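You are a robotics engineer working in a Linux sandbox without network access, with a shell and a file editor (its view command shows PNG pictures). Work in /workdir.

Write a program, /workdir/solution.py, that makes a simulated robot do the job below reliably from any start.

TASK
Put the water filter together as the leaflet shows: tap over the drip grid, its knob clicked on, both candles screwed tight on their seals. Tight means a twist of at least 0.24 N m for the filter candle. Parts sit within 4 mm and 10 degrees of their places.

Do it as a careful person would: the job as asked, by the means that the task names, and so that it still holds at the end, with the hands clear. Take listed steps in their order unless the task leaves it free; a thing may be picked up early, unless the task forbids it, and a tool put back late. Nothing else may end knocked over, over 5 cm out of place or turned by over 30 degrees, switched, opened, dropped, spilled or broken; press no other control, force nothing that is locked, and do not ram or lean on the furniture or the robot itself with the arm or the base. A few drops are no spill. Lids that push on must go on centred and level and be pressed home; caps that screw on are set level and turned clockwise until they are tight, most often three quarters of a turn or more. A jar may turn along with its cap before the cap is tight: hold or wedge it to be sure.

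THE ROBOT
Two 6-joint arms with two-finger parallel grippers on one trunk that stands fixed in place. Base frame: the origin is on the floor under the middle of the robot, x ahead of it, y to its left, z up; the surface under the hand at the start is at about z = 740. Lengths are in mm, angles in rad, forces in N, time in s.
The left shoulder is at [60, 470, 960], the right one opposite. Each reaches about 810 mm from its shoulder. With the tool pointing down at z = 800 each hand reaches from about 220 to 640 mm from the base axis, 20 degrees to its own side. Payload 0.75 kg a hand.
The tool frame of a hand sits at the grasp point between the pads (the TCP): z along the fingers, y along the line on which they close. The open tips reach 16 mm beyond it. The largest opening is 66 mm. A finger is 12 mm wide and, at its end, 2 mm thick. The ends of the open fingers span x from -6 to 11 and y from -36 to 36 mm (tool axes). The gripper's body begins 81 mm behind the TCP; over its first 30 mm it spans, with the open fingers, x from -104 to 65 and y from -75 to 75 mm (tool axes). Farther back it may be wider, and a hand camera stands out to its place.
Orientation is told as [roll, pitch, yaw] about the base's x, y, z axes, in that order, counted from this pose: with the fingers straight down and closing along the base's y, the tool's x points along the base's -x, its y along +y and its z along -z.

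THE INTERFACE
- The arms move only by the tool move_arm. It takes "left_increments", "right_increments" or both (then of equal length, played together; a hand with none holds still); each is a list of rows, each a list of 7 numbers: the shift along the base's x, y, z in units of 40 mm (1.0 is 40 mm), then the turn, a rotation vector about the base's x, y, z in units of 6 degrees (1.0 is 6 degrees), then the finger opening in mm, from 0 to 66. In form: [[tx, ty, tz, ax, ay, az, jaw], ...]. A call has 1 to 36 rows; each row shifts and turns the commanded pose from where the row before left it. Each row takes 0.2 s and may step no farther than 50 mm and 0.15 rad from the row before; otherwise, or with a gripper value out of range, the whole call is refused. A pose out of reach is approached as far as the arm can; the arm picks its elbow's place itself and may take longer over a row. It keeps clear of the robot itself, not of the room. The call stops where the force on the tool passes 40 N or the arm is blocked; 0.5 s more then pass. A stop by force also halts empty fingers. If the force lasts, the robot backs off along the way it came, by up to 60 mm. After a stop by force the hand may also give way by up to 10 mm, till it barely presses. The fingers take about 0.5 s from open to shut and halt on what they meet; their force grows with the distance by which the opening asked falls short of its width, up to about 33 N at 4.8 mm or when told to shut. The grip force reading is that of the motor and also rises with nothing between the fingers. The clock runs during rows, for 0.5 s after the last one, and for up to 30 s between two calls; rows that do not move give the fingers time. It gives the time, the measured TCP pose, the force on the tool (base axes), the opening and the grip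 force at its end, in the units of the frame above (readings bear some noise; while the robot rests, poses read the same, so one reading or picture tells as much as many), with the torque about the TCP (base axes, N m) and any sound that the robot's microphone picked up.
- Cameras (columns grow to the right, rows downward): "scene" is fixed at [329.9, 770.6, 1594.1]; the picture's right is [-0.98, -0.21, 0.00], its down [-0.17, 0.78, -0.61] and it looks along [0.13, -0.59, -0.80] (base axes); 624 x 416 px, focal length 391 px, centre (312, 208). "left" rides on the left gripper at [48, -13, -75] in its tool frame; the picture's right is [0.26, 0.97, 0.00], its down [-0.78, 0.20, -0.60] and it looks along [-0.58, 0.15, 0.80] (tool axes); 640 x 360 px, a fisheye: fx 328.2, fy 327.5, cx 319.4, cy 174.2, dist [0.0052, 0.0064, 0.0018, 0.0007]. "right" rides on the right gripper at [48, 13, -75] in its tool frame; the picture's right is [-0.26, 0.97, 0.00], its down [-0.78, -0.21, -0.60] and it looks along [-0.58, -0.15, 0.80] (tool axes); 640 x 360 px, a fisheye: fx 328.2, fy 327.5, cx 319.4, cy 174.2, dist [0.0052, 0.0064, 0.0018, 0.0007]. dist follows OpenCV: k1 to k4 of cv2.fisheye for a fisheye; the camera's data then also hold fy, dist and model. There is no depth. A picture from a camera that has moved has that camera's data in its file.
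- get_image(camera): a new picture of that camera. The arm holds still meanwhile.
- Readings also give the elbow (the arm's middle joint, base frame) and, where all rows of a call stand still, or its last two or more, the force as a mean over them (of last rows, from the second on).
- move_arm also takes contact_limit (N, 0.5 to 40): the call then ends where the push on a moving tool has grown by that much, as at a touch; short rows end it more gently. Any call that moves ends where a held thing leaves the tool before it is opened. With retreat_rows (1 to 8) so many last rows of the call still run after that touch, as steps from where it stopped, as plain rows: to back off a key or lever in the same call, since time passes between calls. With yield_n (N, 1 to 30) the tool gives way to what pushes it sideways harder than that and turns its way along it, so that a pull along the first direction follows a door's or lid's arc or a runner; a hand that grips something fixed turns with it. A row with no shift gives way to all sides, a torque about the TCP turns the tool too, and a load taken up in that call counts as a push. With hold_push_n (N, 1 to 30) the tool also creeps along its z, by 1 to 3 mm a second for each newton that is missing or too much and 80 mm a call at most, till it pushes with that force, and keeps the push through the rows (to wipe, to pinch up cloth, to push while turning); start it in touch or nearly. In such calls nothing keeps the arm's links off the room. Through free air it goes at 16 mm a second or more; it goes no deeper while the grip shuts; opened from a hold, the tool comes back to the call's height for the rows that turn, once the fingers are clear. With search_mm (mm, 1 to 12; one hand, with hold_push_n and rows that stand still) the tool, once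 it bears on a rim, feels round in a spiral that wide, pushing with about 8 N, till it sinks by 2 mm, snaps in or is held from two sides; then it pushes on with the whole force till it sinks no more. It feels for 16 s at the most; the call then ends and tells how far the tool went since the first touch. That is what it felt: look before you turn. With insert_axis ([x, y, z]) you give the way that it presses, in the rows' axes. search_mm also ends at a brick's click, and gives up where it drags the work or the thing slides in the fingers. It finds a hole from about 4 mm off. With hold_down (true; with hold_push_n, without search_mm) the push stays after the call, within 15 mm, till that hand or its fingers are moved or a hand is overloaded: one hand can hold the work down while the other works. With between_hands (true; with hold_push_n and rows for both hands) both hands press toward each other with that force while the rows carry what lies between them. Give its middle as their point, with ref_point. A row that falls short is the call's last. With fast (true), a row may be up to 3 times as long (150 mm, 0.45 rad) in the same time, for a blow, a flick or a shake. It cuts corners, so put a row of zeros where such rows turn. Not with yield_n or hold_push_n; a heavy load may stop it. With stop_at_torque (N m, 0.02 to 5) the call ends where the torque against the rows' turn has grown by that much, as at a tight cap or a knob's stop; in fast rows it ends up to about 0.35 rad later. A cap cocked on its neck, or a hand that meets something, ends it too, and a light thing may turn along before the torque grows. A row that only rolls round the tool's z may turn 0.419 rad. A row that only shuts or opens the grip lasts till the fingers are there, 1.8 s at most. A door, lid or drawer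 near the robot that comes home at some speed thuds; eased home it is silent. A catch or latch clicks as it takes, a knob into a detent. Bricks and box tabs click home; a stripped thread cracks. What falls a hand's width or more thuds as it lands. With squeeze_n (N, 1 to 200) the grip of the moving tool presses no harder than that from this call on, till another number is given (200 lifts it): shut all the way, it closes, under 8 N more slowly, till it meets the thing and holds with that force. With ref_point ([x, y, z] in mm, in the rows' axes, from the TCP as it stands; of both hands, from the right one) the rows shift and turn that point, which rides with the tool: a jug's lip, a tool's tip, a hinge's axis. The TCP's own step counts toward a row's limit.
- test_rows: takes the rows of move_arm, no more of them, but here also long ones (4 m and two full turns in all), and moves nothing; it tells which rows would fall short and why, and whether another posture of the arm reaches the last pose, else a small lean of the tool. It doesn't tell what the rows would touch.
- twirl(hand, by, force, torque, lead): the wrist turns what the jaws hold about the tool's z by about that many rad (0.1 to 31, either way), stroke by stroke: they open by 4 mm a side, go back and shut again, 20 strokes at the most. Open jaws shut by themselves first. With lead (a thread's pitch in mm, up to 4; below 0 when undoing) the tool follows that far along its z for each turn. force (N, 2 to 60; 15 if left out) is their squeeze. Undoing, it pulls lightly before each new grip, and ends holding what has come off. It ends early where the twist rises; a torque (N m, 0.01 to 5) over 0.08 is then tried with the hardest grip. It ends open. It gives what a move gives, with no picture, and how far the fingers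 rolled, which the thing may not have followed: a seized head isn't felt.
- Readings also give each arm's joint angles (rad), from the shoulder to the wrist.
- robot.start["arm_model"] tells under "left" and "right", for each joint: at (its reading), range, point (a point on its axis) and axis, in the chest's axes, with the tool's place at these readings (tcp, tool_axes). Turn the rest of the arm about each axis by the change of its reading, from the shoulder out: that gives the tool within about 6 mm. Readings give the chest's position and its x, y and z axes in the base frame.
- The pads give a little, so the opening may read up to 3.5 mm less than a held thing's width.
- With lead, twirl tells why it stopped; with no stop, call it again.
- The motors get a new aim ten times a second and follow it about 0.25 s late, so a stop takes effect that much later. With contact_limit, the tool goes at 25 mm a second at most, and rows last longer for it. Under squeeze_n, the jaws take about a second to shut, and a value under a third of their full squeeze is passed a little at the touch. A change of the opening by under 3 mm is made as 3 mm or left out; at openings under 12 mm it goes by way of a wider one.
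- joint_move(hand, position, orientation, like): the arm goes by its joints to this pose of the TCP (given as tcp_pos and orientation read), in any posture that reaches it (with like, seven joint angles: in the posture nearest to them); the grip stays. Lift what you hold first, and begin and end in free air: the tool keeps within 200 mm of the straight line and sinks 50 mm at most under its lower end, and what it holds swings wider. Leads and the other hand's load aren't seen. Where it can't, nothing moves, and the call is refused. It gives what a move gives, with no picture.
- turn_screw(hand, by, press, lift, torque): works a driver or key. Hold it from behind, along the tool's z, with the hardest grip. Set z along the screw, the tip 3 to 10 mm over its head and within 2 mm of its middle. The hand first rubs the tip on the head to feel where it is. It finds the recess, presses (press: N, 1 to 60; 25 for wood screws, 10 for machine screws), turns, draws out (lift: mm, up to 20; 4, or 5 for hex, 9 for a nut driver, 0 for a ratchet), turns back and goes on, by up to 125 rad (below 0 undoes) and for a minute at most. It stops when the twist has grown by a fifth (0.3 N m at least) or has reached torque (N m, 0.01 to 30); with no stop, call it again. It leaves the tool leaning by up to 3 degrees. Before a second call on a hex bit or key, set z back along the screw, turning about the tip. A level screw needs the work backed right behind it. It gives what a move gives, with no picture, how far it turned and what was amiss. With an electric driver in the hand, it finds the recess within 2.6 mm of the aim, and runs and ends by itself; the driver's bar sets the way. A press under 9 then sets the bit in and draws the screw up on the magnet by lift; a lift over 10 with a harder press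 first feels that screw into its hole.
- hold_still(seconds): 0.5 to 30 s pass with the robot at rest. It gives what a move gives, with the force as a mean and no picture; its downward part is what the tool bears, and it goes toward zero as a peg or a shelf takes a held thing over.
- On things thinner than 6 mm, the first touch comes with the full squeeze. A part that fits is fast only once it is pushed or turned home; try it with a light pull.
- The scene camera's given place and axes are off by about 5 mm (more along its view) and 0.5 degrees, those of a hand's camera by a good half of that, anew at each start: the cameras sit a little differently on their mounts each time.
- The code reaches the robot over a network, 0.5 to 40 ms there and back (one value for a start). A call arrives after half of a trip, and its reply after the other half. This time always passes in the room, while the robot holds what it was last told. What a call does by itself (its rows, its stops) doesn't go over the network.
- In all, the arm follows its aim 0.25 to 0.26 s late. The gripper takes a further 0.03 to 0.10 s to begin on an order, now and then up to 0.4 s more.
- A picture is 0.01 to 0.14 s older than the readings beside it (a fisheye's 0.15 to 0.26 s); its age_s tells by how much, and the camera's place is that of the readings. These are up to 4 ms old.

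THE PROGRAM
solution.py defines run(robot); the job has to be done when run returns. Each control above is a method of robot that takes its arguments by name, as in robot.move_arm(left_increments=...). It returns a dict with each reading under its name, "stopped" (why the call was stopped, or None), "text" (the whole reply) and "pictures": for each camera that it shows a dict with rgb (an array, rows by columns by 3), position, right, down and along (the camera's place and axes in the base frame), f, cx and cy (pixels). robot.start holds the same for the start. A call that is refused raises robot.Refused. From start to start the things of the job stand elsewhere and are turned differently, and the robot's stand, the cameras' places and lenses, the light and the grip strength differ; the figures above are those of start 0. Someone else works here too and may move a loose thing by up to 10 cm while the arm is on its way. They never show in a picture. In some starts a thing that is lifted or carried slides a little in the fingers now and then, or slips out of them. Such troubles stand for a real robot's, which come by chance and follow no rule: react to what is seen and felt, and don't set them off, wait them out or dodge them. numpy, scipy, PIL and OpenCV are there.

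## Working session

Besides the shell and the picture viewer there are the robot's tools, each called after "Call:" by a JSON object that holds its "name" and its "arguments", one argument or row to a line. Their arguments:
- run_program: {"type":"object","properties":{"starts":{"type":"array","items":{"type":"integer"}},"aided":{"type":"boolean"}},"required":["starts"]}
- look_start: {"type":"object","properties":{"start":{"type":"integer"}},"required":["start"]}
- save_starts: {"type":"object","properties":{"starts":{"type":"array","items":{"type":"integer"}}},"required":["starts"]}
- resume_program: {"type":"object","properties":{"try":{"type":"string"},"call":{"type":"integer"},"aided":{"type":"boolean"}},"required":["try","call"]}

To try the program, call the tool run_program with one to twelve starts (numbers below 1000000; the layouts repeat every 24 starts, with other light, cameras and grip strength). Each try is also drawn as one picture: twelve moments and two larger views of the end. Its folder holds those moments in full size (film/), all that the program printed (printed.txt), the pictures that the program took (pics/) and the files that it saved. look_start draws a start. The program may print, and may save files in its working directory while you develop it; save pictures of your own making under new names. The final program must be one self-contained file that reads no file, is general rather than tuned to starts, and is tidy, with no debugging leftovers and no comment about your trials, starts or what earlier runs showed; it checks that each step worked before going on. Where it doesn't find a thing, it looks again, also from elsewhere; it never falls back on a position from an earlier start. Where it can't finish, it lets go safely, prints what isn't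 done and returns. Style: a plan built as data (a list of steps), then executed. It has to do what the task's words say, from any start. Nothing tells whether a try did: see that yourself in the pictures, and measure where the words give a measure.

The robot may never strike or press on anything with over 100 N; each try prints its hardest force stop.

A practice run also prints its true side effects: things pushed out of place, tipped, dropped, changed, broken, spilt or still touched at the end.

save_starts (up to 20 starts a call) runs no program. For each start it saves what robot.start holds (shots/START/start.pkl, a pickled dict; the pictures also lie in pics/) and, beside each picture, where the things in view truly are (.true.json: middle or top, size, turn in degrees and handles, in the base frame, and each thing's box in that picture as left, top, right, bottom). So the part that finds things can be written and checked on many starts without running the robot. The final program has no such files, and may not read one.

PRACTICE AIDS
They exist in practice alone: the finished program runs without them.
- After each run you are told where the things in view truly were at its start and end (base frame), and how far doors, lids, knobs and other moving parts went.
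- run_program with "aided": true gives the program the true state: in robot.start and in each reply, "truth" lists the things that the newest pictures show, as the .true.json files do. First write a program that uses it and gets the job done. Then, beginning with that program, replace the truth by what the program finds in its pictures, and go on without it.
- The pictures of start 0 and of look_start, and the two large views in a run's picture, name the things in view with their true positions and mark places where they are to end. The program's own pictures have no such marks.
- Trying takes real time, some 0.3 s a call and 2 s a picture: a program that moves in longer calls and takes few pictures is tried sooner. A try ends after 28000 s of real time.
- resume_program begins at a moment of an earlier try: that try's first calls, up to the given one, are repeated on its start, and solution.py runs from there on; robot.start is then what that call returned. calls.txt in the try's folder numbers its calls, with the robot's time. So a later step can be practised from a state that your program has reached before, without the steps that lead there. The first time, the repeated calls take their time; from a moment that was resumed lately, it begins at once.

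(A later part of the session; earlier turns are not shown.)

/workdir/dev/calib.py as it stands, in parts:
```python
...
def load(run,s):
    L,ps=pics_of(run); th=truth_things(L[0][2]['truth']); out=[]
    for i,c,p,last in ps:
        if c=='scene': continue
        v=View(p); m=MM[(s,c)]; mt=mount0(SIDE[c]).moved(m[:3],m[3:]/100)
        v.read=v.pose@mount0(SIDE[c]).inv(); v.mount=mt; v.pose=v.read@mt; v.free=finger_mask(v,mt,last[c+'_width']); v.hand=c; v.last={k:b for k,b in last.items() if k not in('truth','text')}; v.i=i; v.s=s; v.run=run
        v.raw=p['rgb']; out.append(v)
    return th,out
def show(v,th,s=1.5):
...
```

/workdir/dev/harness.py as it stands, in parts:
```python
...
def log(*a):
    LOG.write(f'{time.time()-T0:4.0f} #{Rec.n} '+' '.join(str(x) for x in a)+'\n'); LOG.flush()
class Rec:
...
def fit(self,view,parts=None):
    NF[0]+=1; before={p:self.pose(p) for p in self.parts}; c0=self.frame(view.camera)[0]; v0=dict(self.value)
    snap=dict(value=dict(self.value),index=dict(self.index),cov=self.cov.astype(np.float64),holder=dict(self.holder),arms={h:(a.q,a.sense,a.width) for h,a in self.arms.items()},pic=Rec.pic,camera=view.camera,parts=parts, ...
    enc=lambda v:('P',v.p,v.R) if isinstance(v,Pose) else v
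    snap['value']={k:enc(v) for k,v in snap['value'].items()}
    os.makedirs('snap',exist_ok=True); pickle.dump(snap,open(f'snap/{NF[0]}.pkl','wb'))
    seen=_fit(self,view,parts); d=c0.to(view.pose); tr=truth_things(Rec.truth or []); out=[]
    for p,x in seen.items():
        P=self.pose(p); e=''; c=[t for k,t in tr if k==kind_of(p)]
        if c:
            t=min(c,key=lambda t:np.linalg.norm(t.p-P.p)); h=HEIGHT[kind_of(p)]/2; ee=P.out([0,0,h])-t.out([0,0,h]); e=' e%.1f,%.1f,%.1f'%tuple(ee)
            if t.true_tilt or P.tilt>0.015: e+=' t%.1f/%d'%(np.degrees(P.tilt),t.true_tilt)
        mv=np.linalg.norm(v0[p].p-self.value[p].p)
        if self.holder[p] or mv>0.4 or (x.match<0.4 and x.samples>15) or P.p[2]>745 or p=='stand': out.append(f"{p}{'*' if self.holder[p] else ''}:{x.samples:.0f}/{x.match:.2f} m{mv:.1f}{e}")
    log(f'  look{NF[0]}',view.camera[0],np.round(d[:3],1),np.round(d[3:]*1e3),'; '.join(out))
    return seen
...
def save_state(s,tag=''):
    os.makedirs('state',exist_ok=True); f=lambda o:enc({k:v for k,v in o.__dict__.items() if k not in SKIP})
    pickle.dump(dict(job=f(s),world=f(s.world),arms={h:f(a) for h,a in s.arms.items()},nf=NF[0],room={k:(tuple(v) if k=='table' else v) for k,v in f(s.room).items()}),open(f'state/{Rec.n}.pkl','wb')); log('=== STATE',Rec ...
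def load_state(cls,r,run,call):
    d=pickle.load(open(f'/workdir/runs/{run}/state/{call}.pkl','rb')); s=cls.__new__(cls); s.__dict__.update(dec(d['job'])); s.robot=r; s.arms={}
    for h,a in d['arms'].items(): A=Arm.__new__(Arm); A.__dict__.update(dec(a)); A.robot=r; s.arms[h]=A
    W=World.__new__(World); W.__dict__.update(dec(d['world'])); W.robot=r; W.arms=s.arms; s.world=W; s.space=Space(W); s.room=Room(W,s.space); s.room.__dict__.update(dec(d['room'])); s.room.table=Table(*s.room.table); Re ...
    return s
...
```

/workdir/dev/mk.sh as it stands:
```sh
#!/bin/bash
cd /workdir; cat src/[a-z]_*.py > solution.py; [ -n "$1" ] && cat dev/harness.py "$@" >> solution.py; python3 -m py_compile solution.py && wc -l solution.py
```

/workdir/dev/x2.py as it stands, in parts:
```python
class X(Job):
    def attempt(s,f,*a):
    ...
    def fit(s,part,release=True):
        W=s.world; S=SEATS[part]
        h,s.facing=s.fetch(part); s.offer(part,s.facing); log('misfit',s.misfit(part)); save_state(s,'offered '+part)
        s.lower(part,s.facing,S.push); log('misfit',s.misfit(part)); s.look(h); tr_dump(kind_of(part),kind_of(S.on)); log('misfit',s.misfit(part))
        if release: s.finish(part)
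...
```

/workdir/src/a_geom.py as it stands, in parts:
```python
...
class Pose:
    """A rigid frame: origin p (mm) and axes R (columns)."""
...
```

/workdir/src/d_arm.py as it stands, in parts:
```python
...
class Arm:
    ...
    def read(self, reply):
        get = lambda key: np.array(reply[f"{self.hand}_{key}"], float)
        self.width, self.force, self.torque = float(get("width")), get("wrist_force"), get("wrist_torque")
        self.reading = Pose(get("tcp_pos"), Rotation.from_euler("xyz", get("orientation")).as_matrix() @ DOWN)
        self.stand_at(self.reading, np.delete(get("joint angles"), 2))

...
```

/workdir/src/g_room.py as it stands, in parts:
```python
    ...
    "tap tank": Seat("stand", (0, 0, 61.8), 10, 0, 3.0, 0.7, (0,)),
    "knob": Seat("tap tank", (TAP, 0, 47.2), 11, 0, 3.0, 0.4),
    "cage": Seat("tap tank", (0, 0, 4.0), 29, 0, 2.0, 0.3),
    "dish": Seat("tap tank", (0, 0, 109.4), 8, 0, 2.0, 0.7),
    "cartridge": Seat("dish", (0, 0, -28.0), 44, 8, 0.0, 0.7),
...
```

```bash
cd /workdir; tail -n +22 runs/014_start0/dev.txt | sed 's/np.float64//g' | cut -c1-240
```

```text
  79 #319   mv r 5 [ 461 -108  912] err [ 0.2 -0.6  0.3] [-1 -3  4 -1 -3  1] F [-6 -6 -3] w 21.3  
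  87 #321   mv r 1 [ 461 -108  912] err [ 0.5  0.1 -0.4] [ 0  0  1  0 -4  3] F [14 13 17] w 2.4 push 
  91 #322   look80 left [ 0.2  0.2 -0.1] [-0.  0. -0.] stand:213/0.40 m0.1 e-5.6,-3.6,0.3; tap tank:195/0.38 m0.9 e-6.1,-2.7,0.1; knob*:57/0.71 m0.1 e-5.3,-2.4,0.0; candle tank:51/0.28 m0.0 e-5.9,-5.7,0.0; grid:25/0.81 m0.3 e-5.6,-4.6,-0.6
  91 #322    TRUE tap tank [352.0, -90.0, 861.0] -98.0 0 [802.0, 920.0]
  91 #322    TRUE tap knob [253.0, -73.0, 873.0] 149.0 0 [865.0, 882.0]
  91 #322 LOWER knob [[ 0.87 -0.5   0.  ]
 [ 0.5   0.87  0.  ]
 [ 0.    0.    1.  ]] 4
 100 #323   mv l 5 [249 -73 869] err [ 1.7 -3.9 10.7] [  0 -15  -5  -3  -9   8] F [  6 -12  21] w 24.5 push 
 100 #323 F 4 ((4.74890624966921), (9.937179609431496)) None
 103 #324   look81 left [0.2 0.2 0.2] [-1. -0.  0.] stand:208/0.36 m0.0 e-5.6,-3.7,0.3; tap tank:188/0.38 m0.1 e-6.2,-2.6,0.0; knob*:57/0.65 m0.1 e-5.9,-2.3,0.9 t1.6/1; candle tank:36/0.28 m0.0 e-5.9,-5.7,0.0; grid:24/0.84 m0.1 e-5.5,-4.6,-
 103 #324    TRUE tap tank [352.0, -90.0, 861.0] -98.0 0 [802.0, 920.0]
 103 #324    TRUE tap knob [254.0, -75.0, 868.0] 149.0 1 [859.0, 878.0]
 103 #324 LOWER knob [[ 0.87 -0.5   0.  ]
 [ 0.5   0.87  0.  ]
 [ 0.    0.    1.  ]] 14
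 111 #325   mv l 4 [249 -73 869] err [-1.6  1.1 -4.7] [ 2  9 -3 -1  8  2] F [ 0 -1 22] w 23.8 push 
 111 #325 F 14 ((2.060819510036077), (-4.623410862728861)) None
 115 #326   look82 left [-0.1  0.3 -0.6] [ 2.  1. -0.] stand:260/0.44 m0.1 e-5.6,-3.7,0.3; tap tank:82/0.30 m0.0 e-6.1,-4.2,0.0; candle tank:68/0.26 m0.0 e-5.9,-5.7,0.0; knob*:55/0.15 m0.0 e-5.9,-1.4,-9.1 t1.0/20; grid:52/0.73 m0.2 e-5.5,-4
 115 #326    TRUE tap tank [352.0, -88.0, 861.0] -99.0 0 [802.0, 920.0]
 115 #326    TRUE tap knob [250.0, -70.0, 862.0] 142.0 20 [848.0, 877.0]
 115 #326 LOWER knob [[ 0.87 -0.5   0.  ]
 [ 0.5   0.87  0.  ]
 [ 0.    0.    1.  ]] 20
 123 #327   mv l 2 [249 -74 870] err [-2.   2.2 -5.8] [ 0  7  5  6  4 -4] F [  8 -24  22] w 23.8 push 
 123 #327 F 20 ((3.2870810216530923), (-5.778343724198976)) None
 126 #328   look83 left [ 0.1 -0.1  0.2] [-1. -0.  0.] stand:260/0.46 m0.0 e-5.6,-3.7,0.4; tap tank:80/0.33 m0.1 e-6.1,-4.2,-0.0; candle tank:69/0.25 m0.0 e-5.9,-5.7,0.0; knob*:55/0.14 m0.0 e-6.1,-1.1,-9.1 t0.8/20; grid:54/0.75 m0.1 e-5.5,-
 126 #328    TRUE tap tank [352.0, -88.0, 861.0] -99.0 0 [802.0, 920.0]
 126 #328    TRUE tap knob [250.0, -70.0, 862.0] 142.0 20 [848.0, 877.0]
 126 #328 LOWER knob [[ 0.87 -0.5   0.  ]
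 [ 0.5   0.87  0.  ]
 [ 0.    0.    1.  ]] 26
 133 #329   mv l 2 [249 -74 870] err [-2.2  2.6 -5.9] [2 6 6 1 4 1] F [-2  3 25] w 23.8 push 
 133 #329 F 26 ((3.153352544563309), (-5.427957776113317)) None
 137 #330   look84 left [ 0.1  0.1 -0.1] [-0. -0.  0.] stand:262/0.47 m0.0 e-5.7,-3.7,0.4; tap tank:77/0.32 m0.0 e-6.1,-4.2,-0.1; candle tank:67/0.26 m0.0 e-5.9,-5.7,0.0; knob*:55/0.13 m0.0 e-6.0,-0.7,-9.3 t0.9/20; grid:54/0.76 m0.1 e-5.5,-
 137 #330    TRUE tap tank [352.0, -88.0, 861.0] -99.0 0 [802.0, 920.0]
 137 #330    TRUE tap knob [250.0, -70.0, 862.0] 142.0 20 [848.0, 877.0]
 137 #330 LET_GO left
 148 #332   mv l 6 [246 -72 910] err [-0.5 -0.6 -3.3] [ 0 10 -8  3  6  1] F [ 4 -9  0] w 33.7  
 148 #332 LET_GO right
 154 #334   mv r 7 [ 461 -108  958] err [ 0.1  0.1 -1.4] [ 1  0  4 -2 -5  0] F [-6 -6 -5] w 12.5  
 157 #335   look85 left [ 0.4 -0.   0. ] [-1. -0.  0.] stand:255/0.44 m0.1 e-5.7,-3.7,0.4; tap tank:198/0.42 m0.1 e-6.2,-3.7,-0.1; knob:76/0.27 m3.5 e-7.0,-0.2,-5.8 t1.4/0; grid:21/0.84 m0.1 e-5.5,-4.2,-0.5
 157 #335    TRUE tap tank [352.0, -89.0, 861.0] -98.0 0 [802.0, 920.0]
 157 #335    TRUE tap knob [251.0, -74.0, 860.0] 141.0 0 [851.0, 869.0]
 157 #335 misfit ((1.585808141625461), (-4.162664193590217))
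 157 #335 === STATE 335 fitted knob
 160 #336   look86 s [-0.2  0.  -0.1] [-0. -0. -0.] stand:106/0.51 m0.0 e-5.7,-3.7,0.4; tap tank:88/0.41 m0.1 e-6.2,-3.8,-0.0; grid:13/0.66 m0.0 e-5.5,-4.2,-0.5; knob:10/0.26 m0.1 e-6.9,-0.2,-5.6 t1.3/0
 160 #336 FIT cage
 171 #337   mv l 33 [ 331  473 1010] err [ 0.4  0.4 -1.7] [ 0  5  1 -1 -2  4] F [ 4 -1 -2] w 33.7  
 172 #338 PICK cage Grasp(hand='right', bearing=5.759586531581287, side=1, lean=0.26)
 179 #339   mv r 21 [329 107 849] err [-0.2  0.3 -1.5] [ 1  3 -1 -1 -1  0] F [ 7 17  2] w 32.5  
 183 #340   look87 right [-0.3  0.2  1.9] [ 3. -0.  0.] cage:108/0.61 m0.8 e-5.0,-3.3,-0.4; stand:28/0.52 m0.1 e-5.7,-3.6,0.4
 185 #341   mv r 4 [329 106 826] err [-0.5 -0.5  1.7] [  0 -10  14   1  -7  -1] F [ -7 -15  -1] w 32.5  
 188 #342   mv r 6 [329 106 797] err [-1.5 -0.7 -2.1] [ 0  6 -6  5 10 -4] F [ -7 -14  -1] w 32.5  
 190 #343   mv r 1 [329 106 798] err [ 0.1  0.6 -1.1] [  0   7 -10   1   5   3] F [ -6 -12  -2] w 32.5  
 196 #345   mv r 4 [330 108 820] err [ -1.3  -1.7 -11.3] [  0  12  13   2 -15   1] F [ 9 19 -5] w 12.9  
 200 #346   look88 right [-0.1  0.3  0.8] [ 2. -1.  0.] cage*:129/0.73 m0.2 e-4.4,-3.8,-0.7; stand:17/0.54 m0.0 e-5.7,-3.6,0.4
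 200 #346 OFFER cage [[ 1. -0.  0.]
 [ 0.  1.  0.]
 [ 0.  0.  1.]]
 217 #348   mv r 34 [377 -89 913] err [ 1.3 -0.5 -0.3] [-2  2 -2 -2  1 -1] F [-1 -1 -4] w 12.9  
 220 #349   look89 right [ 0.2  0.1 -0.5] [ 1.  1. -2.] cage*:160/0.67 m0.2 e-5.4,-3.9,-1.1; stand:140/0.57 m0.1 e-5.7,-3.6,0.4; tap tank:136/0.55 m0.1 e-6.2,-3.7,-0.0
 223 #350   mv r 3 [376 -88 900] err [-1.  -0.4  1.1] [ 0 -4  3  2  2  1] F [-5 -6 -5] w 12.9  
 226 #351   look90 right [ 0.2  0.2 -0.1] [ 1. -1.  0.] cage*:160/0.69 m0.0 e-5.8,-2.8,-0.3; stand:151/0.57 m0.0 e-5.7,-3.6,0.5; tap tank:87/0.67 m0.0 e-6.2,-3.7,-0.0
 229 #352   mv r 1 [377 -88 899] err [ 0.2 -0.2  0.4] [ 0 -1  1 -3 -1  1] F [-5 -6 -6] w 12.9  
 232 #353   mv r 1 [376 -88 898] err [0.6 0.7 1.3] [ 0  0 -5  1  4 -1] F [-5 -8 -5] w 12.9  
 232 #353 misfit ((0.4633516779716429), (33.65344246925076))
 232 #353 === STATE 353 offered cage
 232 #353 LOWER cage [[ 1. -0.  0.]
 [ 0.  1.  0.]
 [ 0.  0.  1.]] 2.0
 237 #354   mv r 9 [376 -89 865] err [2.3 2.2 7. ] [  0 -11  -5  -1  -3  -2] F [ 1  2 16] w 12.9 push 
 237 #354 misfit ((4.2299898520987895), (6.932475477302091))
 240 #355   look91 right [-0.1 -0.1 -0.1] [-1.  0.  1.] cage*:160/0.67 m0.1 e-4.8,-3.5,-1.0 t0.9/0; stand:145/0.61 m0.0 e-5.7,-3.6,0.5; tap tank:36/0.41 m0.0 e-7.2,-5.3,-0.0
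 240 #355    TRUE tap tank [353.0, -87.0, 861.0] -99.0 0 [802.0, 920.0]
 240 #355    TRUE stone cage [378.0, -90.0, 848.0] 100.0 0 [814.0, 882.0]
 240 #355 misfit ((4.005139387063508), (6.993230670315256))
 240 #355 LET_GO right
 247 #357   mv r 11 [379 -86 969] err [1.  1.1 1.6] [ 0  3 -9 -1  5 -3] F [8 8 4] w 21.8  
 250 #358   look92 right [-0.1 -0.4  0.7] [ 0. -1.  1.] tap tank:183/0.48 m0.2 e-7.1,-5.1,-0.0; stand:178/0.53 m0.0 e-5.7,-3.5,0.5; cage:38/0.81 m1.9 e-6.9,-4.4,-1.3 t1.2/0
 250 #358    TRUE tap tank [353.0, -87.0, 861.0] -99.0 0 [802.0, 920.0]
 250 #358    TRUE stone cage [379.0, -90.0, 848.0] 100.0 0 [814.0, 882.0]
 250 #358 misfit ((2.5262136041856462), (6.745182330971488))
 250 #358 === STATE 358 fitted cage
 253 #359   look93 s [-0.2 -0.   0. ] [ 0. -0. -0.] tap tank:97/0.50 m0.0 e-7.1,-5.1,-0.0; stand:96/0.51 m0.0 e-5.7,-3.5,0.4; cage:30/0.73 m0.6 e-6.9,-4.6,-0.7 t1.1/0; grid:13/0.65 m0.0 e-5.5,-4.0,-0.4; knob:12/0.36 m0.3 e-7.9,-2.0,-5.4 t1.
 253 #359 FIT dish
 257 #360   mv r 16 [ 337 -465 1010] err [ 0.5 -1.6  2.2] [-6 -6 -2  1 -2 -9] F [-1  1  1] w 21.8  
 258 #361 PICK dish Grasp(hand='left', bearing=5.759586531581287, side=1, lean=0.39)
 260 #362   mv l 12 [492 411 812] err [0.2 0.1 0. ] [-2  0 -2  6  0 -4] F [-2  1 -2] w 24.8  
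 263 #363   look94 left [0.3 0.3 0.3] [ 1. -2.  0.] dish:281/0.55 m0.6 e-2.1,-5.4,-0.4
 265 #364   mv l 4 [492 411 792] err [-1.2  0.  -0.4] [ 0  0  1  5  2 -2] F [-6  2 -1] w 24.8  
 266 #365   mv l 4 [492 411 771] err [ 0.6  0.  -0.3] [ 0  1 -1 -4 -2  0] F [ 3 -3 -2] w 24.8  
 271 #367   mv l 4 [492 411 793] err [ 0.5  0.3 -1.3] [ 0  5 -2 -4  0  7] F [ 3 -1 -5] w 7.7  
 273 #368   look95 left [-0.1  0.1 -0. ] [0. 0. 0.] dish*:224/0.41 m3.5 e-2.8,-4.7,-0.6
 273 #368 OFFER dish [[-0.97  0.26  0.  ]
 [-0.26 -0.97  0.  ]
 [ 0.    0.    1.  ]]
 288 #370   mv l 40 [293 -73 972] err [-1.1  0.   2.3] [ 2 -1 -7 -3  9 12] F [ 2 -6  0] w 7.7  
 292 #371   look96 left [-0.5 -0.1 -0.3] [ 1.  1. -1.] dish*:224/0.47 m0.7 e-5.7,-3.8,-0.8; tap tank:28/0.13 m0.0 e-7.0,-5.1,-0.0; stand:17/0.28 m0.0 e-5.7,-3.6,0.5; knob:7/0.00 m0.0 e-7.9,-2.0,-5.3 t1.2/0
 295 #372   mv l 4 [295 -72 958] err [-0.5 -0.5 -1. ] [ 2  2 -1 -2  0  3] F [  6 -12   2] w 7.7  
 299 #373   look97 left [-0.3  0.   0. ] [0. 1. 0.] dish*:224/0.49 m0.2 e-5.8,-4.2,-1.0 t0.1/1; tap tank:32/0.29 m0.0 e-7.0,-5.1,-0.0; knob:21/0.11 m0.0 e-7.9,-2.0,-5.3 t1.2/0; stand:18/0.27 m0.0 e-5.7,-3.6,0.4
 299 #373 misfit ((0.4216708027789287), (12.61021740307774))
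 299 #373 === STATE 373 offered dish
 299 #373 LOWER dish [[-0.97  0.26  0.  ]
 [-0.26 -0.97  0.  ]
 [ 0.    0.    1.  ]] 2.0
 302 #374   mv l 4 [295 -72 943] err [-0.3 -0.9  1.2] [-1 -2  1  9 -4 -9] F [  6 -12  14] w 7.7 push 
 302 #374 misfit ((1.763257350257074), (1.170737804328951))
 305 #375   look98 left [0.2 0.1 0.1] [-0. -0.  1.] dish*:223/0.31 m0.1 e-6.3,-4.2,-2.3 t0.6/2; knob:28/0.19 m0.0 e-7.9,-1.0,-5.3 t1.2/0; tap tank:29/0.14 m0.0 e-7.1,-4.5,-0.0; stand:25/0.39 m0.0 e-5.7,-3.6,0.4
 305 #375    TRUE tap tank [353.0, -88.0, 861.0] -98.0 0 [802.0, 920.0]
 305 #375    TRUE middle dish [379.0, -93.0, 931.0] -80.0 2 [911.0, 950.0]
 305 #375 misfit ((1.553724059181252), (1.338948751798057))
 305 #375 LET_GO left
 314 #377   mv l 6 [296 -73 990] err [ 1.2 -1.2 -3.7] [ 0  9 -4 -3 -4 -3] F [ 11 -19   5] w 14.7  
 317 #378   look99 left [-0.   0.2 -0.8] [2. 1. 0.] dish:285/0.55 m1.2 e-5.6,-4.4,-1.2 t1.4/1; stand:14/0.59 m0.0 e-5.7,-3.6,0.4
 317 #378    TRUE tap tank [353.0, -88.0, 861.0] -98.0 0 [802.0, 920.0]
 317 #378    TRUE middle dish [379.0, -93.0, 930.0] -80.0 1 [912.0, 948.0]
 317 #378 misfit ((2.3769370868804787), (1.4486369142936155))
 317 #378 === STATE 378 fitted dish
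 320 #379   look100 s [-0.1  0.1 -0.1] [-0. -0. -0.] stand:86/0.58 m0.0 e-5.7,-3.6,0.4; dish:63/0.64 m0.0 e-5.7,-4.4,-1.2 t1.4/1; tap tank:38/0.38 m0.0 e-7.1,-4.5,-0.0; cage:15/0.72 m0.1 e-6.9,-3.7,-0.6 t1.1/0; grid:13/0.65 m0.0 e-5.5,-4.0,
 320 #379 FIT cartridge
 320 #379 PICK cartridge Grasp(hand='left', bearing=3.665191429188092, side=1, lean=0.65)
 326 #380   mv l 33 [584 533 830] err [-0.2  0.5  0.2] [ 1 -3  2 -5 -4 -3] F [-4 -2 -1] w 65.7  
 329 #381   look101 left [-0.   0.2 -0. ] [0. 0. 1.] candle tank:37/0.35 m0.0 e-5.9,-5.8,0.0
 331 #382   mv l 4 [583 532 809] err [-1.2 -0.4  0.3] [ 0 -2  2 -5  4 -1] F [-7 -2 -1] w 65.7  
 333 #383   mv l 3 [583 532 796] err [ 0.1 -0.3  0.4] [ 1 -1  0 -1  1 -1] F [-4 -2  0] w 65.7  
 337 #385   mv l 4 [583 532 819] err [ 0.3  0.5 -2.9] [ 0  8 -6 -3  1  2] F [ 9  4 -2] w 52.6  
 340 #386   look102 left [ 0. -0.  0.] [ 0. -0.  0.] cartridge*:142/0.64 m0.8 e-2.0,-4.0,0.4; stand:6/0.09 m0.0 e-5.7,-3.6,0.4
 340 #386 OFFER cartridge [[ 1.  0.  0.]
 [-0.  1.  0.]
 [ 0.  0.  1.]]
 355 #388   mv l 51 [ 376  -95 1008] err [-0.4 -1.1 -4.3] [ 0  5  4  7 -7 -1] F [ 3 -8 -1] w 52.6  
 358 #389   look103 left [ 0.1 -0.  -0.3] [ 0. -0. -0.] dish:153/0.53 m0.5 e-5.7,-4.2,-0.8 t1.4/1; cartridge*:143/0.53 m0.1 e-6.2,-3.5,1.0 t0.4/1
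 361 #390   mv l 3 [376 -94 994] err [-1.2 -0.4  1.1] [ 0  0 -5  9  7 -7] F [  7 -13   3] w 52.6  
 364 #391   look104 left [ 0.4  0.2 -0. ] [ 0. -1.  1.] dish:164/0.46 m0.2 e-5.6,-4.1,-0.6 t1.4/1; cartridge*:143/0.54 m0.1 e-5.9,-3.2,1.3 t0.3/1
 367 #392   mv l 1 [376 -95 992] err [0.7 1.  0.2] [ 0  0 -1 -6  5  6] F [-3  6 -4] w 52.6  
 369 #393   mv l 1 [376 -95 993] err [-0.7  0.7 -1.4] [ 0 -1  4  3  2 -2] F [-7 13 -8] w 52.6  
 371 #394   mv l 1 [376 -95 993] err [0.3 0.7 0.5] [ 0 -1  0 -2  3 -3] F [-6 12 -7] w 52.6  
 373 #395   mv l 1 [376 -95 993] err [ 0.6 -0.2  1. ] [ 0 -1  0 -1 -3 -2] F [ 2 -6 -2] w 52.6  
 373 #395 misfit ((0.7619494001197108), (48.936777721398585))
 373 #395 === STATE 395 offered cartridge
 373 #395 LOWER cartridge [[ 1.  0.  0.]
 [-0.  1.  0.]
 [ 0.  0.  1.]] 0.0
 379 #396   mv l 11 [376 -95 952] err [ 0.5 -0.3  2.8] [-1 -1 -6  2  4  4] F [ 2 -4  6] w 52.6 push 
 379 #396 misfit ((0.7265069900413824), (10.777937501476458))
 382 #397   look105 left [ 0.2  0.3 -0.3] [1. 0. 1.] dish:287/0.47 m0.1 e-5.6,-2.2,-0.7 t1.4/1; cartridge*:115/0.47 m0.1 e-5.7,-3.2,1.0 t0.3/1
 382 #397    TRUE middle dish [379.0, -95.0, 930.0] -80.0 1 [912.0, 948.0]
 382 #397    TRUE carbon cartridge [380.0, -95.0, 920.0] 101.0 1 [894.0, 947.0]
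 382 #397 misfit ((0.6045881802527587), (10.149115901787468))
 382 #397 LET_GO left
 388 #399   mv l 6 [ 376  -95 1000] err [ 0.5 -0.6 -0.5] [ 0  0  4  0 -9 -2] F [  6 -10   2] w 62.6  
 392 #400   look106 left [0.1 0.2 0.1] [ 1. -0. -0.] dish:226/0.57 m0.1 e-5.6,-3.3,-0.7 t1.4/1; cartridge:61/0.77 m1.7 e-5.9,-3.3,0.6 t0.8/1
 392 #400    TRUE middle dish [379.0, -94.0, 930.0] -80.0 1 [912.0, 948.0]
 392 #400    TRUE carbon cartridge [380.0, -95.0, 911.0] 101.0 1 [885.0, 937.0]
 392 #400 misfit ((0.5345601361654416), (0.7562237787781214))
 392 #400 === STATE 400 fitted cartridge
 395 #401   look107 s [-0.1  0.1 -0.2] [-0. -0. -0.] stand:86/0.56 m0.0 e-5.7,-3.6,0.4; dish:55/0.60 m0.1 e-5.6,-3.4,-0.6 t1.4/1; tap tank:37/0.30 m0.0 e-7.0,-2.6,-0.0; cage:15/0.62 m0.2 e-6.9,-1.8,-0.5 t1.1/0; grid:13/0.65 m0.0 e-5.5,-4.0,
 395 #401 FIT candle tank
 401 #402   mv l 21 [ 332  473 1010] err [ 0.3 -0.6  2.8] [-2 -7 -2  6 -1 -6] F [ 2 -1  3] w 62.6  
 402 #403 PICK candle tank Grasp(hand='right', bearing=2.6179938779914944, side=-1, lean=0.39)
 406 #404   mv r 17 [ 603 -131  878] err [1.1 0.7 4.2] [  0  -1 -11   0   6   2] F [4 2 1] w 21.8  
 409 #405   look108 right [-0.2 -0.1 -0.9] [-1.  2. -0.] candle tank:193/0.72 m0.6 e-6.1,-5.3,0.0
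 411 #406   mv r 4 [ 603 -131  858] err [ 0.4 -1.2  1.9] [-1 -3  0 -3  4  2] F [3 1 1] w 21.8  
 413 #407   mv r 5 [ 603 -131  831] err [-0.8 -1.1 -2.3] [ 0 -1  9 -2 -5  3] F [-15  -8  -2] w 21.8  
 414 #408   mv r 1 [ 603 -131  832] err [0.7 0.6 1.3] [ 0  0 -4  2  1 -4] F [13  7  1] w 21.8  
 420 #410   mv r 4 [ 604 -130  856] err [ 1.2 -0.3 -6.7] [ 0 15 -7 -4 -5 -2] F [-1 -1 -7] w 2.7  
 423 #411   look109 right [0. 0. 0.] [ 0.  0. -0.] candle tank*:155/0.61 m5.1 e-6.0,-5.6,-0.3 t2.0/2
 423 #411 OFFER candle tank [[ 0.17 -0.98  0.  ]
 [ 0.98  0.17  0.  ]
 [ 0.    0.    1.  ]]
 433 #412   mv r 27 [ 320  -23 1057] err [ 0.4  1.1 -2.3] [ 1  3  3 -2 -8  2] F [4 8 0] w 2.8  
 437 #413   look110 right [0.2 0.4 0.4] [ 3. -1. -0.] dish:182/0.45 m0.1 e-5.7,-3.4,-0.6 t1.4/1; candle tank*:147/0.39 m1.1 e-7.1,-2.7,0.5 t1.0/1; cartridge:28/0.29 m0.6 e-5.9,-3.8,0.2 t0.9/1
 440 #414   mv r 3 [ 320  -24 1042] err [-0.8  0.2  2.9] [ 0 -3 -5  5  4 -5] F [ 0  1 -3] w 2.8  
 443 #415   look111 right [ 0.4 -0.2  0.1] [ 0. -0. -1.] dish:201/0.46 m0.1 e-5.8,-3.4,-0.6 t1.4/1; candle tank*:135/0.35 m0.1 e-6.5,-3.5,-0.1 t0.3/1; cartridge:37/0.27 m0.2 e-6.0,-3.8,0.2 t0.9/1
 446 #416   mv r 2 [ 319  -24 1040] err [ 0.7 -0.3  0.4] [-2  0 -1  0  0 -6] F [ 4 10  1] w 2.8  
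 448 #417   mv r 1 [ 319  -24 1040] err [ 0.5 -0.3  0.5] [-2 -1  1  1 -1 -3] F [-1 -2 -6] w 2.8  
 448 #417 misfit ((0.6121083242321986), (12.343253001406083))
 448 #417 === STATE 417 offered candle tank
 448 #417 LOWER candle tank [[ 0.17 -0.98  0.  ]
 [ 0.98  0.17  0.  ]
 [ 0.    0.    1.  ]] 3.0
 453 #418   mv r 4 [ 319  -24 1028] err [-0.1 -0.5 -1.8] [ 1  2  3 -3  1  1] F [ -4 -10  -3] w 2.7 push 
 453 #418 misfit ((1.1059838220470481), (-1.1139129443333786))
 456 #419   look112 right [ 0.1  0.1 -0.1] [-0.  0. -0.] dish:239/0.46 m0.0 e-5.8,-2.4,-0.6 t1.4/1; candle tank*:126/0.22 m0.0 e-6.1,-2.4,-1.2 t0.3/1; cartridge:52/0.27 m0.3 e-6.2,-3.7,0.4 t0.5/1
 456 #419    TRUE middle dish [379.0, -95.0, 930.0] -80.0 1 [912.0, 948.0]
 456 #419    TRUE candle tank [379.0, -95.0, 985.0] -99.0 1 [934.0, 1035.0]
 456 #419 misfit ((0.47756079832328957), (-1.6200832229767457))
 456 #419 LET_GO right
 462 #421   mv r 6 [ 319  -24 1072] err [-1.7 -0.7 -2.4] [1 2 3 3 6 5] F [-1 -1 -2] w 10.6  
 466 #422   look113 right [ 0.3 -0.3  0.5] [ 1. -1. -1.] dish:224/0.55 m0.0 e-5.8,-2.5,-0.6 t1.4/1; candle tank:169/0.55 m1.8 e-6.6,-2.7,-0.4 t1.5/1; cartridge:38/0.22 m0.0 e-6.2,-3.7,0.4 t0.5/1
 466 #422    TRUE middle dish [379.0, -95.0, 930.0] -80.0 1 [912.0, 948.0]
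 466 #422    TRUE candle tank [380.0, -95.0, 985.0] -99.0 1 [935.0, 1035.0]
 466 #422 misfit ((1.7875607731930752), (-0.8017597113117745))
 466 #422 === STATE 422 fitted candle tank
```

```bash
cd /workdir; head -n 22 runs/014_start0/dev.txt | sed 's/np.float64//g' | cut -c1-240; ls runs/014_start0/pics | grep png | tr '\n' ' '; python3 - <<'E'
import json
for t in json.load(open('shots/0/pics/000_scene.true.json'))['things']: print(t['name'],t['size'],t['foot_top_z'], {k:v for k,v in t.items() if k not in('name','size','foot_top_z','centre','yaw','tilt','box')})
E
```

```text
   1 #301 PICK knob Grasp(hand='left', bearing=2.8797932657906435, side=1, lean=0.26)
   6 #302   mv l 23 [366 181 798] err [-2.4  2.2 -2. ] [-2  3  3  1  9  4] F [-3  3 -2] w 43.8  
   9 #303   look75 left [-0.5 -0.4  0. ] [ 1.  1. -2.] stand:184/0.57 m0.2 e-5.5,-3.7,0.1; knob:81/0.72 m1.0 e-3.5,-3.3,-0.4; grid:32/0.67 m0.9 e-5.9,-4.7,-0.8; tap tank:9/0.30 m0.1 e-5.4,-5.4,-0.5
  12 #304   mv l 4 [366 183 777] err [-0.8 -0.2 -1.6] [ 0  5 -3  3  4  4] F [ 1  0 -2] w 43.8  
  13 #305   mv l 3 [366 183 759] err [-1.4  1.5 -0.5] [ 0 -2  6 -2  0  1] F [-7  6 -1] w 43.8  
  15 #306   mv l 1 [367 182 760] err [ 1.1  0.3 -0. ] [-1  1 -2 -5 -1  2] F [-4  3 -2] w 43.8  
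  21 #308   mv l 4 [368 182 783] err [ 0.3 -1.   0.7] [ 0 -2  1  6 -3  1] F [ 2  0 -1] w 24.5  
  24 #309   look76 left [-0.8 -0.7  0.2] [-0. -0. -3.] stand:88/0.57 m0.1 e-5.5,-3.8,0.1; knob*:56/0.61 m1.7 e-4.3,-3.4,1.1 t0.8/1
  24 #309 OFFER knob [[ 0.87 -0.5   0.  ]
 [ 0.5   0.87  0.  ]
 [ 0.    0.    1.  ]]
  41 #311   mv l 35 [253 -76 899] err [-0.3 -0.6  2.8] [ 1 -3 -4 -1  4  1] F [-3 10 -4] w 24.5  
  45 #312   look77 left [ 0.4 -0.5  0.3] [-4. -1. -0.] tap tank:229/0.47 m0.9 e-5.7,-5.2,0.1; stand:208/0.40 m0.2 e-5.5,-3.7,0.2; candle tank:71/0.37 m0.0 e-5.9,-5.8,-0.0; knob*:56/0.62 m0.1 e-5.6,-2.9,1.4; grid:14/0.86 m0.2 e-5.9,-4.9,-0.8
  50 #313   mv l 4 [250 -75 885] err [-0.3 -0.7  1.1] [ 0  0 -4  2  2  4] F [-4  9 -3] w 24.5  
  53 #314   look78 left [-0.1  0.2 -0.7] [1. 1. 0.] stand:216/0.38 m0.0 e-5.6,-3.7,0.2; tap tank:191/0.51 m0.0 e-5.7,-5.2,0.2; candle tank:59/0.28 m0.0 e-5.9,-5.8,-0.0; knob*:57/0.74 m0.0 e-5.8,-2.3,1.3 t0.3/1; grid:25/0.85 m0.1 e-5.8,-4.8,
  57 #315   mv l 1 [250 -75 884] err [-0.3 -0.2 -0.5] [ 0 -1  3  3 -5 -1] F [-2  7 -4] w 24.5  
  57 #315 misfit ((0.3350137517382212), (14.45415320313407))
  57 #315 STEADY 0.07474706593370656 Grasp(hand='right', bearing=6.021385919380436, side=1, lean=0) 42.73953822325481
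  65 #316   mv r 16 [ 462 -110  960] err [-0.3  0.5  0.6] [ 0  0 -1  2  1 -1] F [12 10  5] w 21.3  
  70 #317   look79 right [ 0.3 -0.7  0.6] [ 0. -1. -2.] stand:146/0.48 m0.0 e-5.6,-3.7,0.2; tap tank:113/0.55 m1.4 e-6.2,-3.9,0.1
  75 #318   mv r 4 [ 461 -108  939] err [ 0.1 -0.7  0.9] [-1  0 -2 -1  4  1] F [-2  0 -1] w 21.3  
  79 #319   mv r 5 [ 461 -108  912] err [ 0.2 -0.6  0.3] [-1 -3  4 -1 -3  1] F [-6 -6 -3] w 21.3  
344_left.png 346_left.png 352_left.png 355_left.png 357_left.png 361_right.png 366_left.png 368_left.png 370_left.png 372_left.png 374_left.png 379_left.png 380_scene.png 384_right.png 390_right.png 393_right.png 395_right.png 400_right.png 403_right.png 404_scene.png 408_left.png 413_left.png 416_left.png 418_left.png 420_left.png 424_left.png 425_scene.png 427_left.png 432_left.png 435_left.png 437_left.png 443_left.png 447_left.png 448_scene.png 452_right.png 458_right.png 460_right.png 462_right.png 466_right.png 469_right.png filter stand [190.0, 258.0, 72.0] [740.0, 812.0] {}
drip grid [60.0, 60.0, 18.0] [740.0, 758.0] {}
tap tank [176.0, 228.0, 118.0] [740.0, 858.0] {}
stone cage [58.0, 58.0, 68.0] [740.0, 808.0] {}
middle dish [180.0, 180.0, 32.0] [740.0, 772.0] {}
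carbon cartridge [54.0, 54.0, 51.0] [740.0, 791.0] {}
candle tank [176.0, 176.0, 96.0] [740.0, 836.0] {}
filter lid [180.0, 180.0, 45.0] [740.0, 785.0] {}
rubber seal [34.0, 34.0, 9.0] [740.0, 749.0] {}
rubber seal [34.0, 34.0, 9.0] [740.0, 749.0] {}
tap knob [26.0, 26.0, 18.0] [740.0, 757.0] {}
filter candle [53.0, 53.0, 72.0] [740.0, 812.0] {}
filter candle [53.0, 53.0, 72.0] [740.0, 812.0] {}
```

View /workdir/runs/014_start0/film.png

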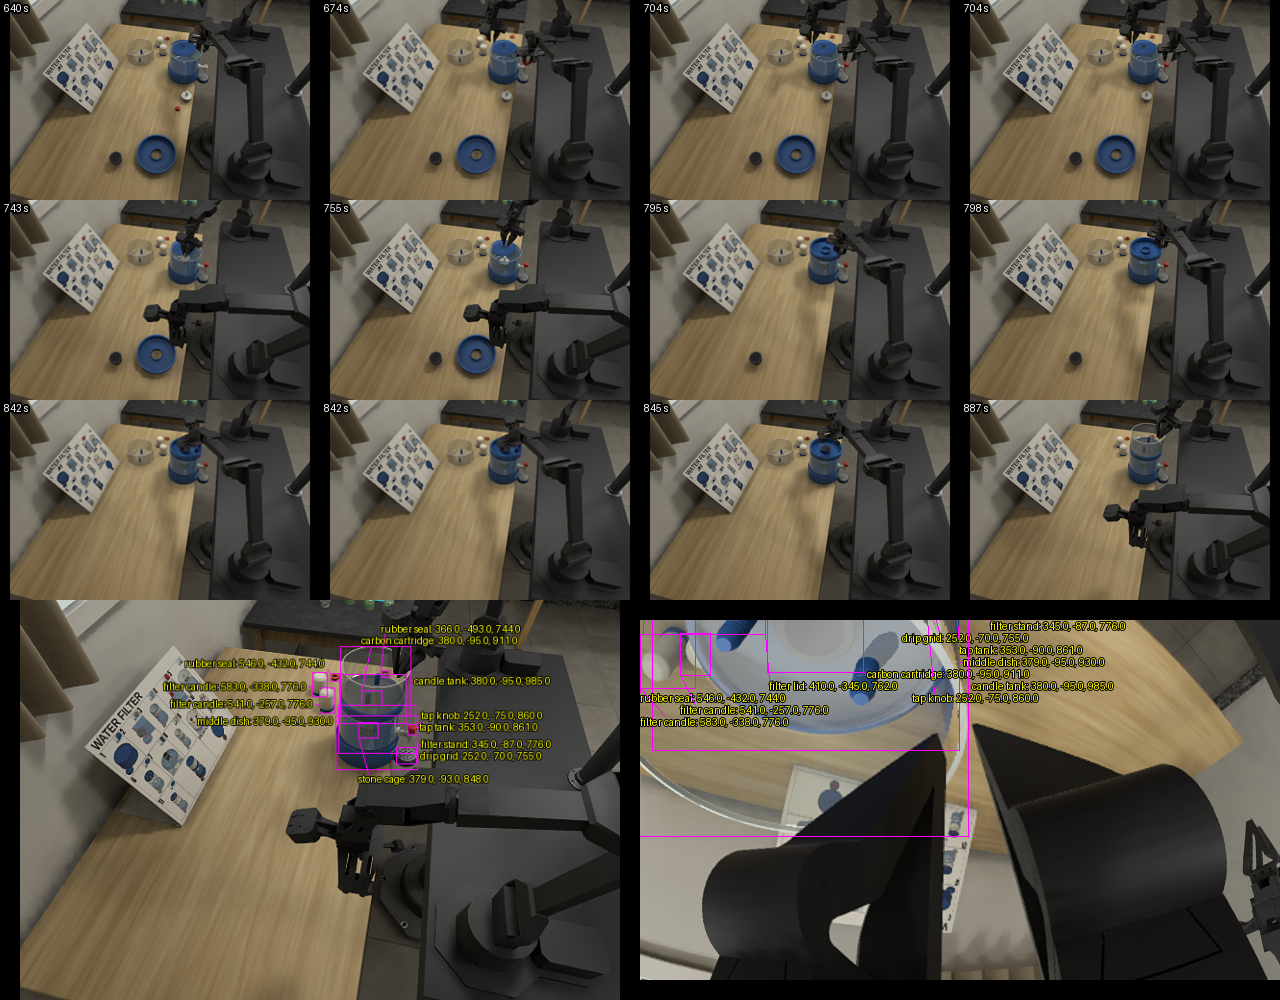

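```bash
cd /workdir; python3 - <<'E'
import cv2,numpy as np
fs=['357_left','403_right','418_left','424_left','460_right','469_right']
ims=[cv2.imread(f'runs/014_start0/pics/{f}.png') for f in fs]
cv2.imwrite('/tmp/a.png',np.clip(np.vstack([np.hstack(ims[i:i+2]) for i in (0,2,4)])*1.2,0,255).astype(np.uint8))
E
```

```text
(no output)
```

View /tmp/a.png

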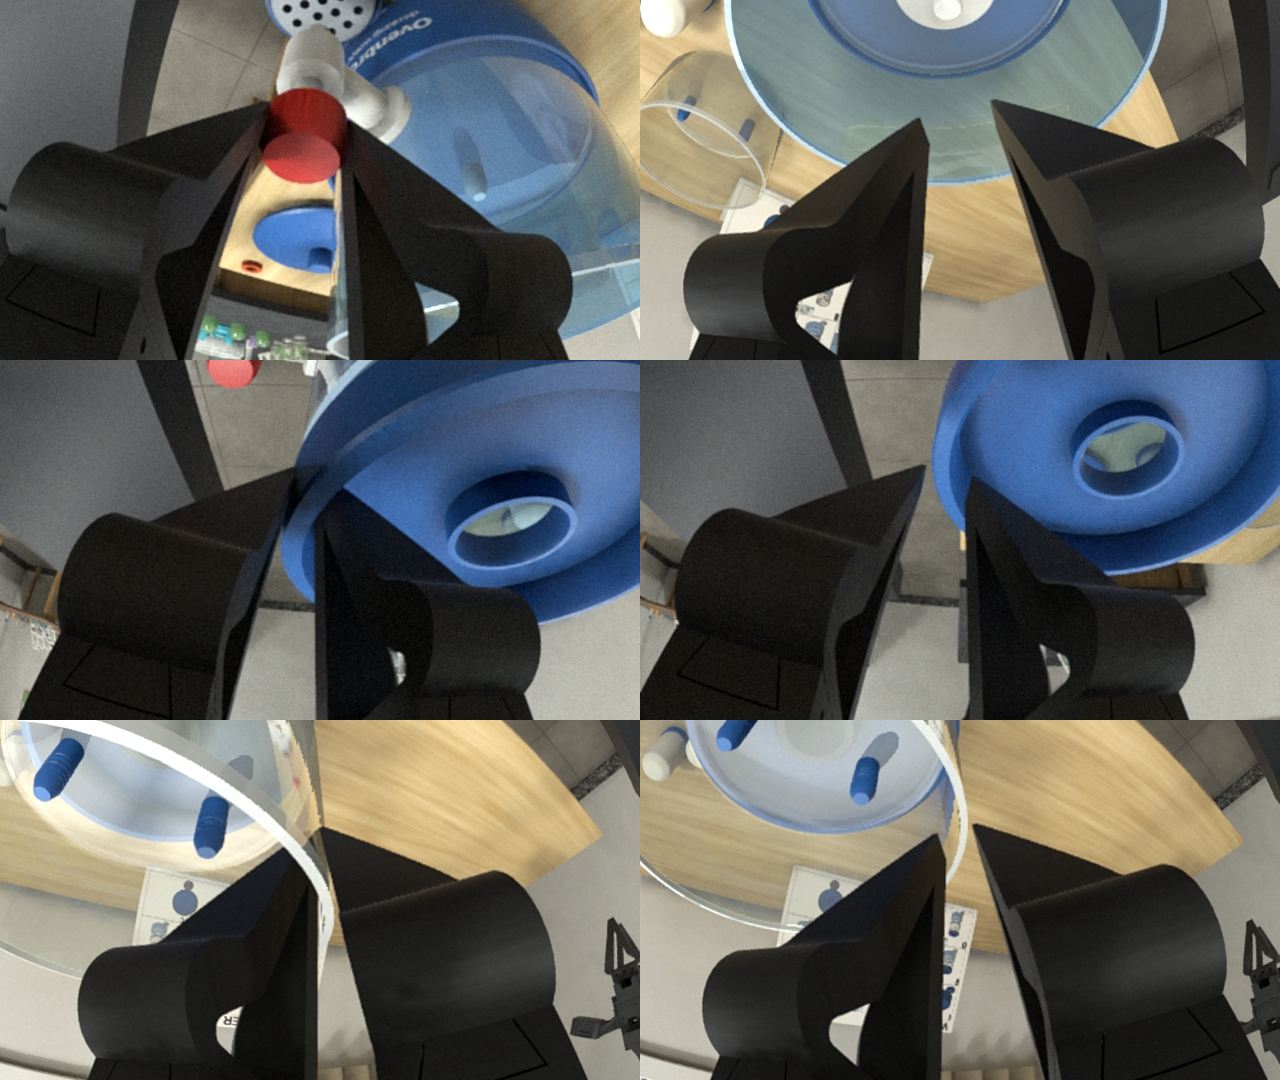

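```bash
cd /workdir; cat dev/common.py; cat > /tmp/q.py <<'E'
exec(open('/workdir/dev/common.py').read())
import pickle
for n in (378,400,422):
    d=pickle.load(open(f'/workdir/runs/014_start0/state/{n}.pkl','rb'))['world']['value']
    for p in ('stand','tap tank','dish','candle tank'):
        P=Pose(*d[p]['__P']); print(n,p,P.p.round(1),'z axis',(P.R[:2,2]*1000).round(), 'yaw %.1f'%np.degrees(P.yaw))
for k in (98,99,106,113):
    s=pickle.load(open(f'/workdir/runs/014_start0/snap/{k}.pkl','rb'))
    for t in s['truth']:
        if t['name'] in('middle dish','tap tank'): print(k,t)
E
OMP_NUM_THREADS=1 python3 /tmp/q.py; ls pics | head; ls start0/pics; ls runs/*/pics | grep -c png
```

```text
import pickle,glob,sys,os,json,time
for f in sorted(glob.glob('/workdir/src/[a-z]_*.py')): exec(compile(open(f).read(),f,'exec'))
exec(open('/workdir/dev/util.py').read())
378 stand [372.8 -96.5 740.4] z axis [1. 1.] yaw 170.0
378 tap tank [371.5 -96.2 802. ] z axis [2. 1.] yaw 169.7
378 dish [373.5 -97.7 912.8] z axis [-9. 23.] yaw -165.3
378 candle tank [ 672.2 -181.8  740. ] z axis [-1.  0.] yaw 98.8
400 stand [372.8 -96.5 740.4] z axis [1. 1.] yaw 170.0
400 tap tank [371.5 -96.2 802. ] z axis [2. 1.] yaw 169.7
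400 dish [373.5 -97.7 913.3] z axis [-5. 24.] yaw -165.3
400 candle tank [ 672.2 -181.8  740. ] z axis [-1.  0.] yaw 98.8
422 stand [372.8 -96.5 740.4] z axis [1. 1.] yaw 170.0
422 tap tank [371.5 -96.2 802. ] z axis [2. 1.] yaw 169.7
422 dish [373.3 -97.9 913.4] z axis [-4. 25.] yaw -165.3
422 candle tank [373.6 -99.  936.6] z axis [-5. 26.] yaw 79.8
98 {'name': 'tap tank', 'centre': [353.0, -88.0, 861.0], 'size': [176.0, 228.0, 118.0], 'yaw': -98.0, 'tilt': 0, 'foot_top_z': [802.0, 920.0]}
98 {'name': 'middle dish', 'centre': [379.0, -93.0, 931.0], 'size': [180.0, 180.0, 32.0], 'yaw': -80.0, 'tilt': 2, 'foot_top_z': [911.0, 950.0]}
99 {'name': 'tap tank', 'centre': [353.0, -88.0, 861.0], 'size': [176.0, 228.0, 118.0], 'yaw': -98.0, 'tilt': 0, 'foot_top_z': [802.0, 920.0]}
99 {'name': 'middle dish', 'centre': [379.0, -93.0, 930.0], 'size': [180.0, 180.0, 32.0], 'yaw': -80.0, 'tilt': 1, 'foot_top_z': [912.0, 948.0]}
106 {'name': 'tap tank', 'centre': [353.0, -90.0, 861.0], 'size': [176.0, 228.0, 118.0], 'yaw': -98.0, 'tilt': 0, 'foot_top_z': [802.0, 920.0]}
106 {'name': 'middle dish', 'centre': [379.0, -94.0, 930.0], 'size': [180.0, 180.0, 32.0], 'yaw': -80.0, 'tilt': 1, 'foot_top_z': [912.0, 948.0]}
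113 {'name': 'tap tank', 'centre': [353.0, -90.0, 861.0], 'size': [176.0, 228.0, 118.0], 'yaw': -98.0, 'tilt': 0, 'foot_top_z': [802.0, 920.0]}
113 {'name': 'middle dish', 'centre': [379.0, -95.0, 930.0], 'size': [180.0, 180.0, 32.0], 'yaw': -80.0, 'tilt': 1, 'foot_top_z': [912.0, 948.0]}
000_left.json
000_left.png
000_right.json
000_right.png
000_scene.json
000_scene.png
480
```

```bash
cd /workdir; sed -i 's/"cage": Seat("tap tank", (0, 0, 4.0), 29,/"cage": Seat("tap tank", (0, 0, 11.8), 22,/; s/"knob": Seat("tap tank", (TAP, 0, 47.2), 11/"knob": Seat("tap tank", (TAP, 0, 48.0), 10/; s/(0, 0, 109.4), 8/(0, 0, 110.0), 8/' src/g_room.py
cat > dev/r.py <<'E'
def run(robot):
    r=Rec(robot); s=load_state(X,r,'014_start0',422); W=s.world
    try:
        for p in ('seal 1','seal 2'): s.attempt(s.fit,p)
        s.fit('candle 1',release=False); save_state(s,'candle lowered')
    except Exception: log(traceback.format_exc())
E
dev/mk.sh dev/x2.py dev/r.py; cat > dev/show.sh <<'E'
#!/bin/bash
# show.sh [run] [regex to drop]
d=$(ls -d /workdir/runs/${1:-*}* | tail -1); echo $d
sed 's/np.float64//g; s/\(\.[0-9][0-9]\)[0-9][0-9][0-9]*/\1/g' $d/dev.txt | grep -v '^ \[' | grep -Ev "${2:-zzzz}" | cut -c1-${3:-230}
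E
chmod +x dev/show.sh
```

```text
1834 solution.py
```

Call:
{"name": "resume_program", "arguments": {
  "try": "014_start0",
  "call": 422,
  "aided": true
}}

```text
start 0: the program ran to its end; ended at 1012 s after 55 calls; force stops 0; side effects: wf candle1 is still touched; picture: runs/015_start0/film.png
truly, at the start (base frame, mm): filter stand middle [607.0, 81.0, 776.0], turned -98.0 degrees; drip grid middle [382.0, 85.0, 749.0], turned 97.0 degrees; tap tank middle [663.0, 362.0, 799.0], turned -92.0 degrees; stone cage middle [456.0, 304.0, 774.0], turned 100.0 degrees; middle dish middle [418.0, 458.0, 756.0], turned 85.0 degrees; carbon cartridge middle [586.0, 526.0, 765.0], turned 101.0 degrees; candle tank middle [664.0, -152.0, 788.0], turned -81.0 degrees; filter lid middle [425.0, -275.0, 762.0], turned 86.0 degrees; rubber seal middle [338.0, 12.0, 744.0], turned 75.0 degrees; rubber seal middle [358.0, -71.0, 744.0], turned 77.0 degrees; tap knob middle [365.0, 183.0, 749.0], turned 120.0 degrees; filter candle middle [487.0, -99.0, 776.0], turned 85.0 degrees; filter candle middle [583.0, -338.0, 776.0], turned 81.0 degrees
truly, at the end (base frame, mm): filter stand middle [345.0, -87.0, 776.0], turned -100.0 degrees; drip grid middle [252.0, -70.0, 755.0], turned 105.0 degrees; tap tank middle [353.0, -90.0, 861.0], turned -98.0 degrees; stone cage middle [379.0, -92.0, 848.0], turned 100.0 degrees; middle dish middle [380.0, -93.0, 928.0], turned -80.0 degrees; carbon cartridge middle [380.0, -94.0, 909.0], turned 101.0 degrees; candle tank middle [380.0, -93.0, 983.0], turned -99.0 degrees; filter lid middle [410.0, -345.0, 762.0], turned 86.0 degrees; rubber seal middle [387.0, -52.0, 951.0], turned 91.0 degrees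; rubber seal middle [373.0, -134.0, 951.0], turned 121.0 degrees; tap knob middle [252.0, -75.0, 860.0], turned 141.0 degrees; filter candle middle [541.0, -257.0, 776.0], turned 85.0 degrees; filter candle middle [387.0, -51.0, 1006.0], turned 111.0 degrees
```

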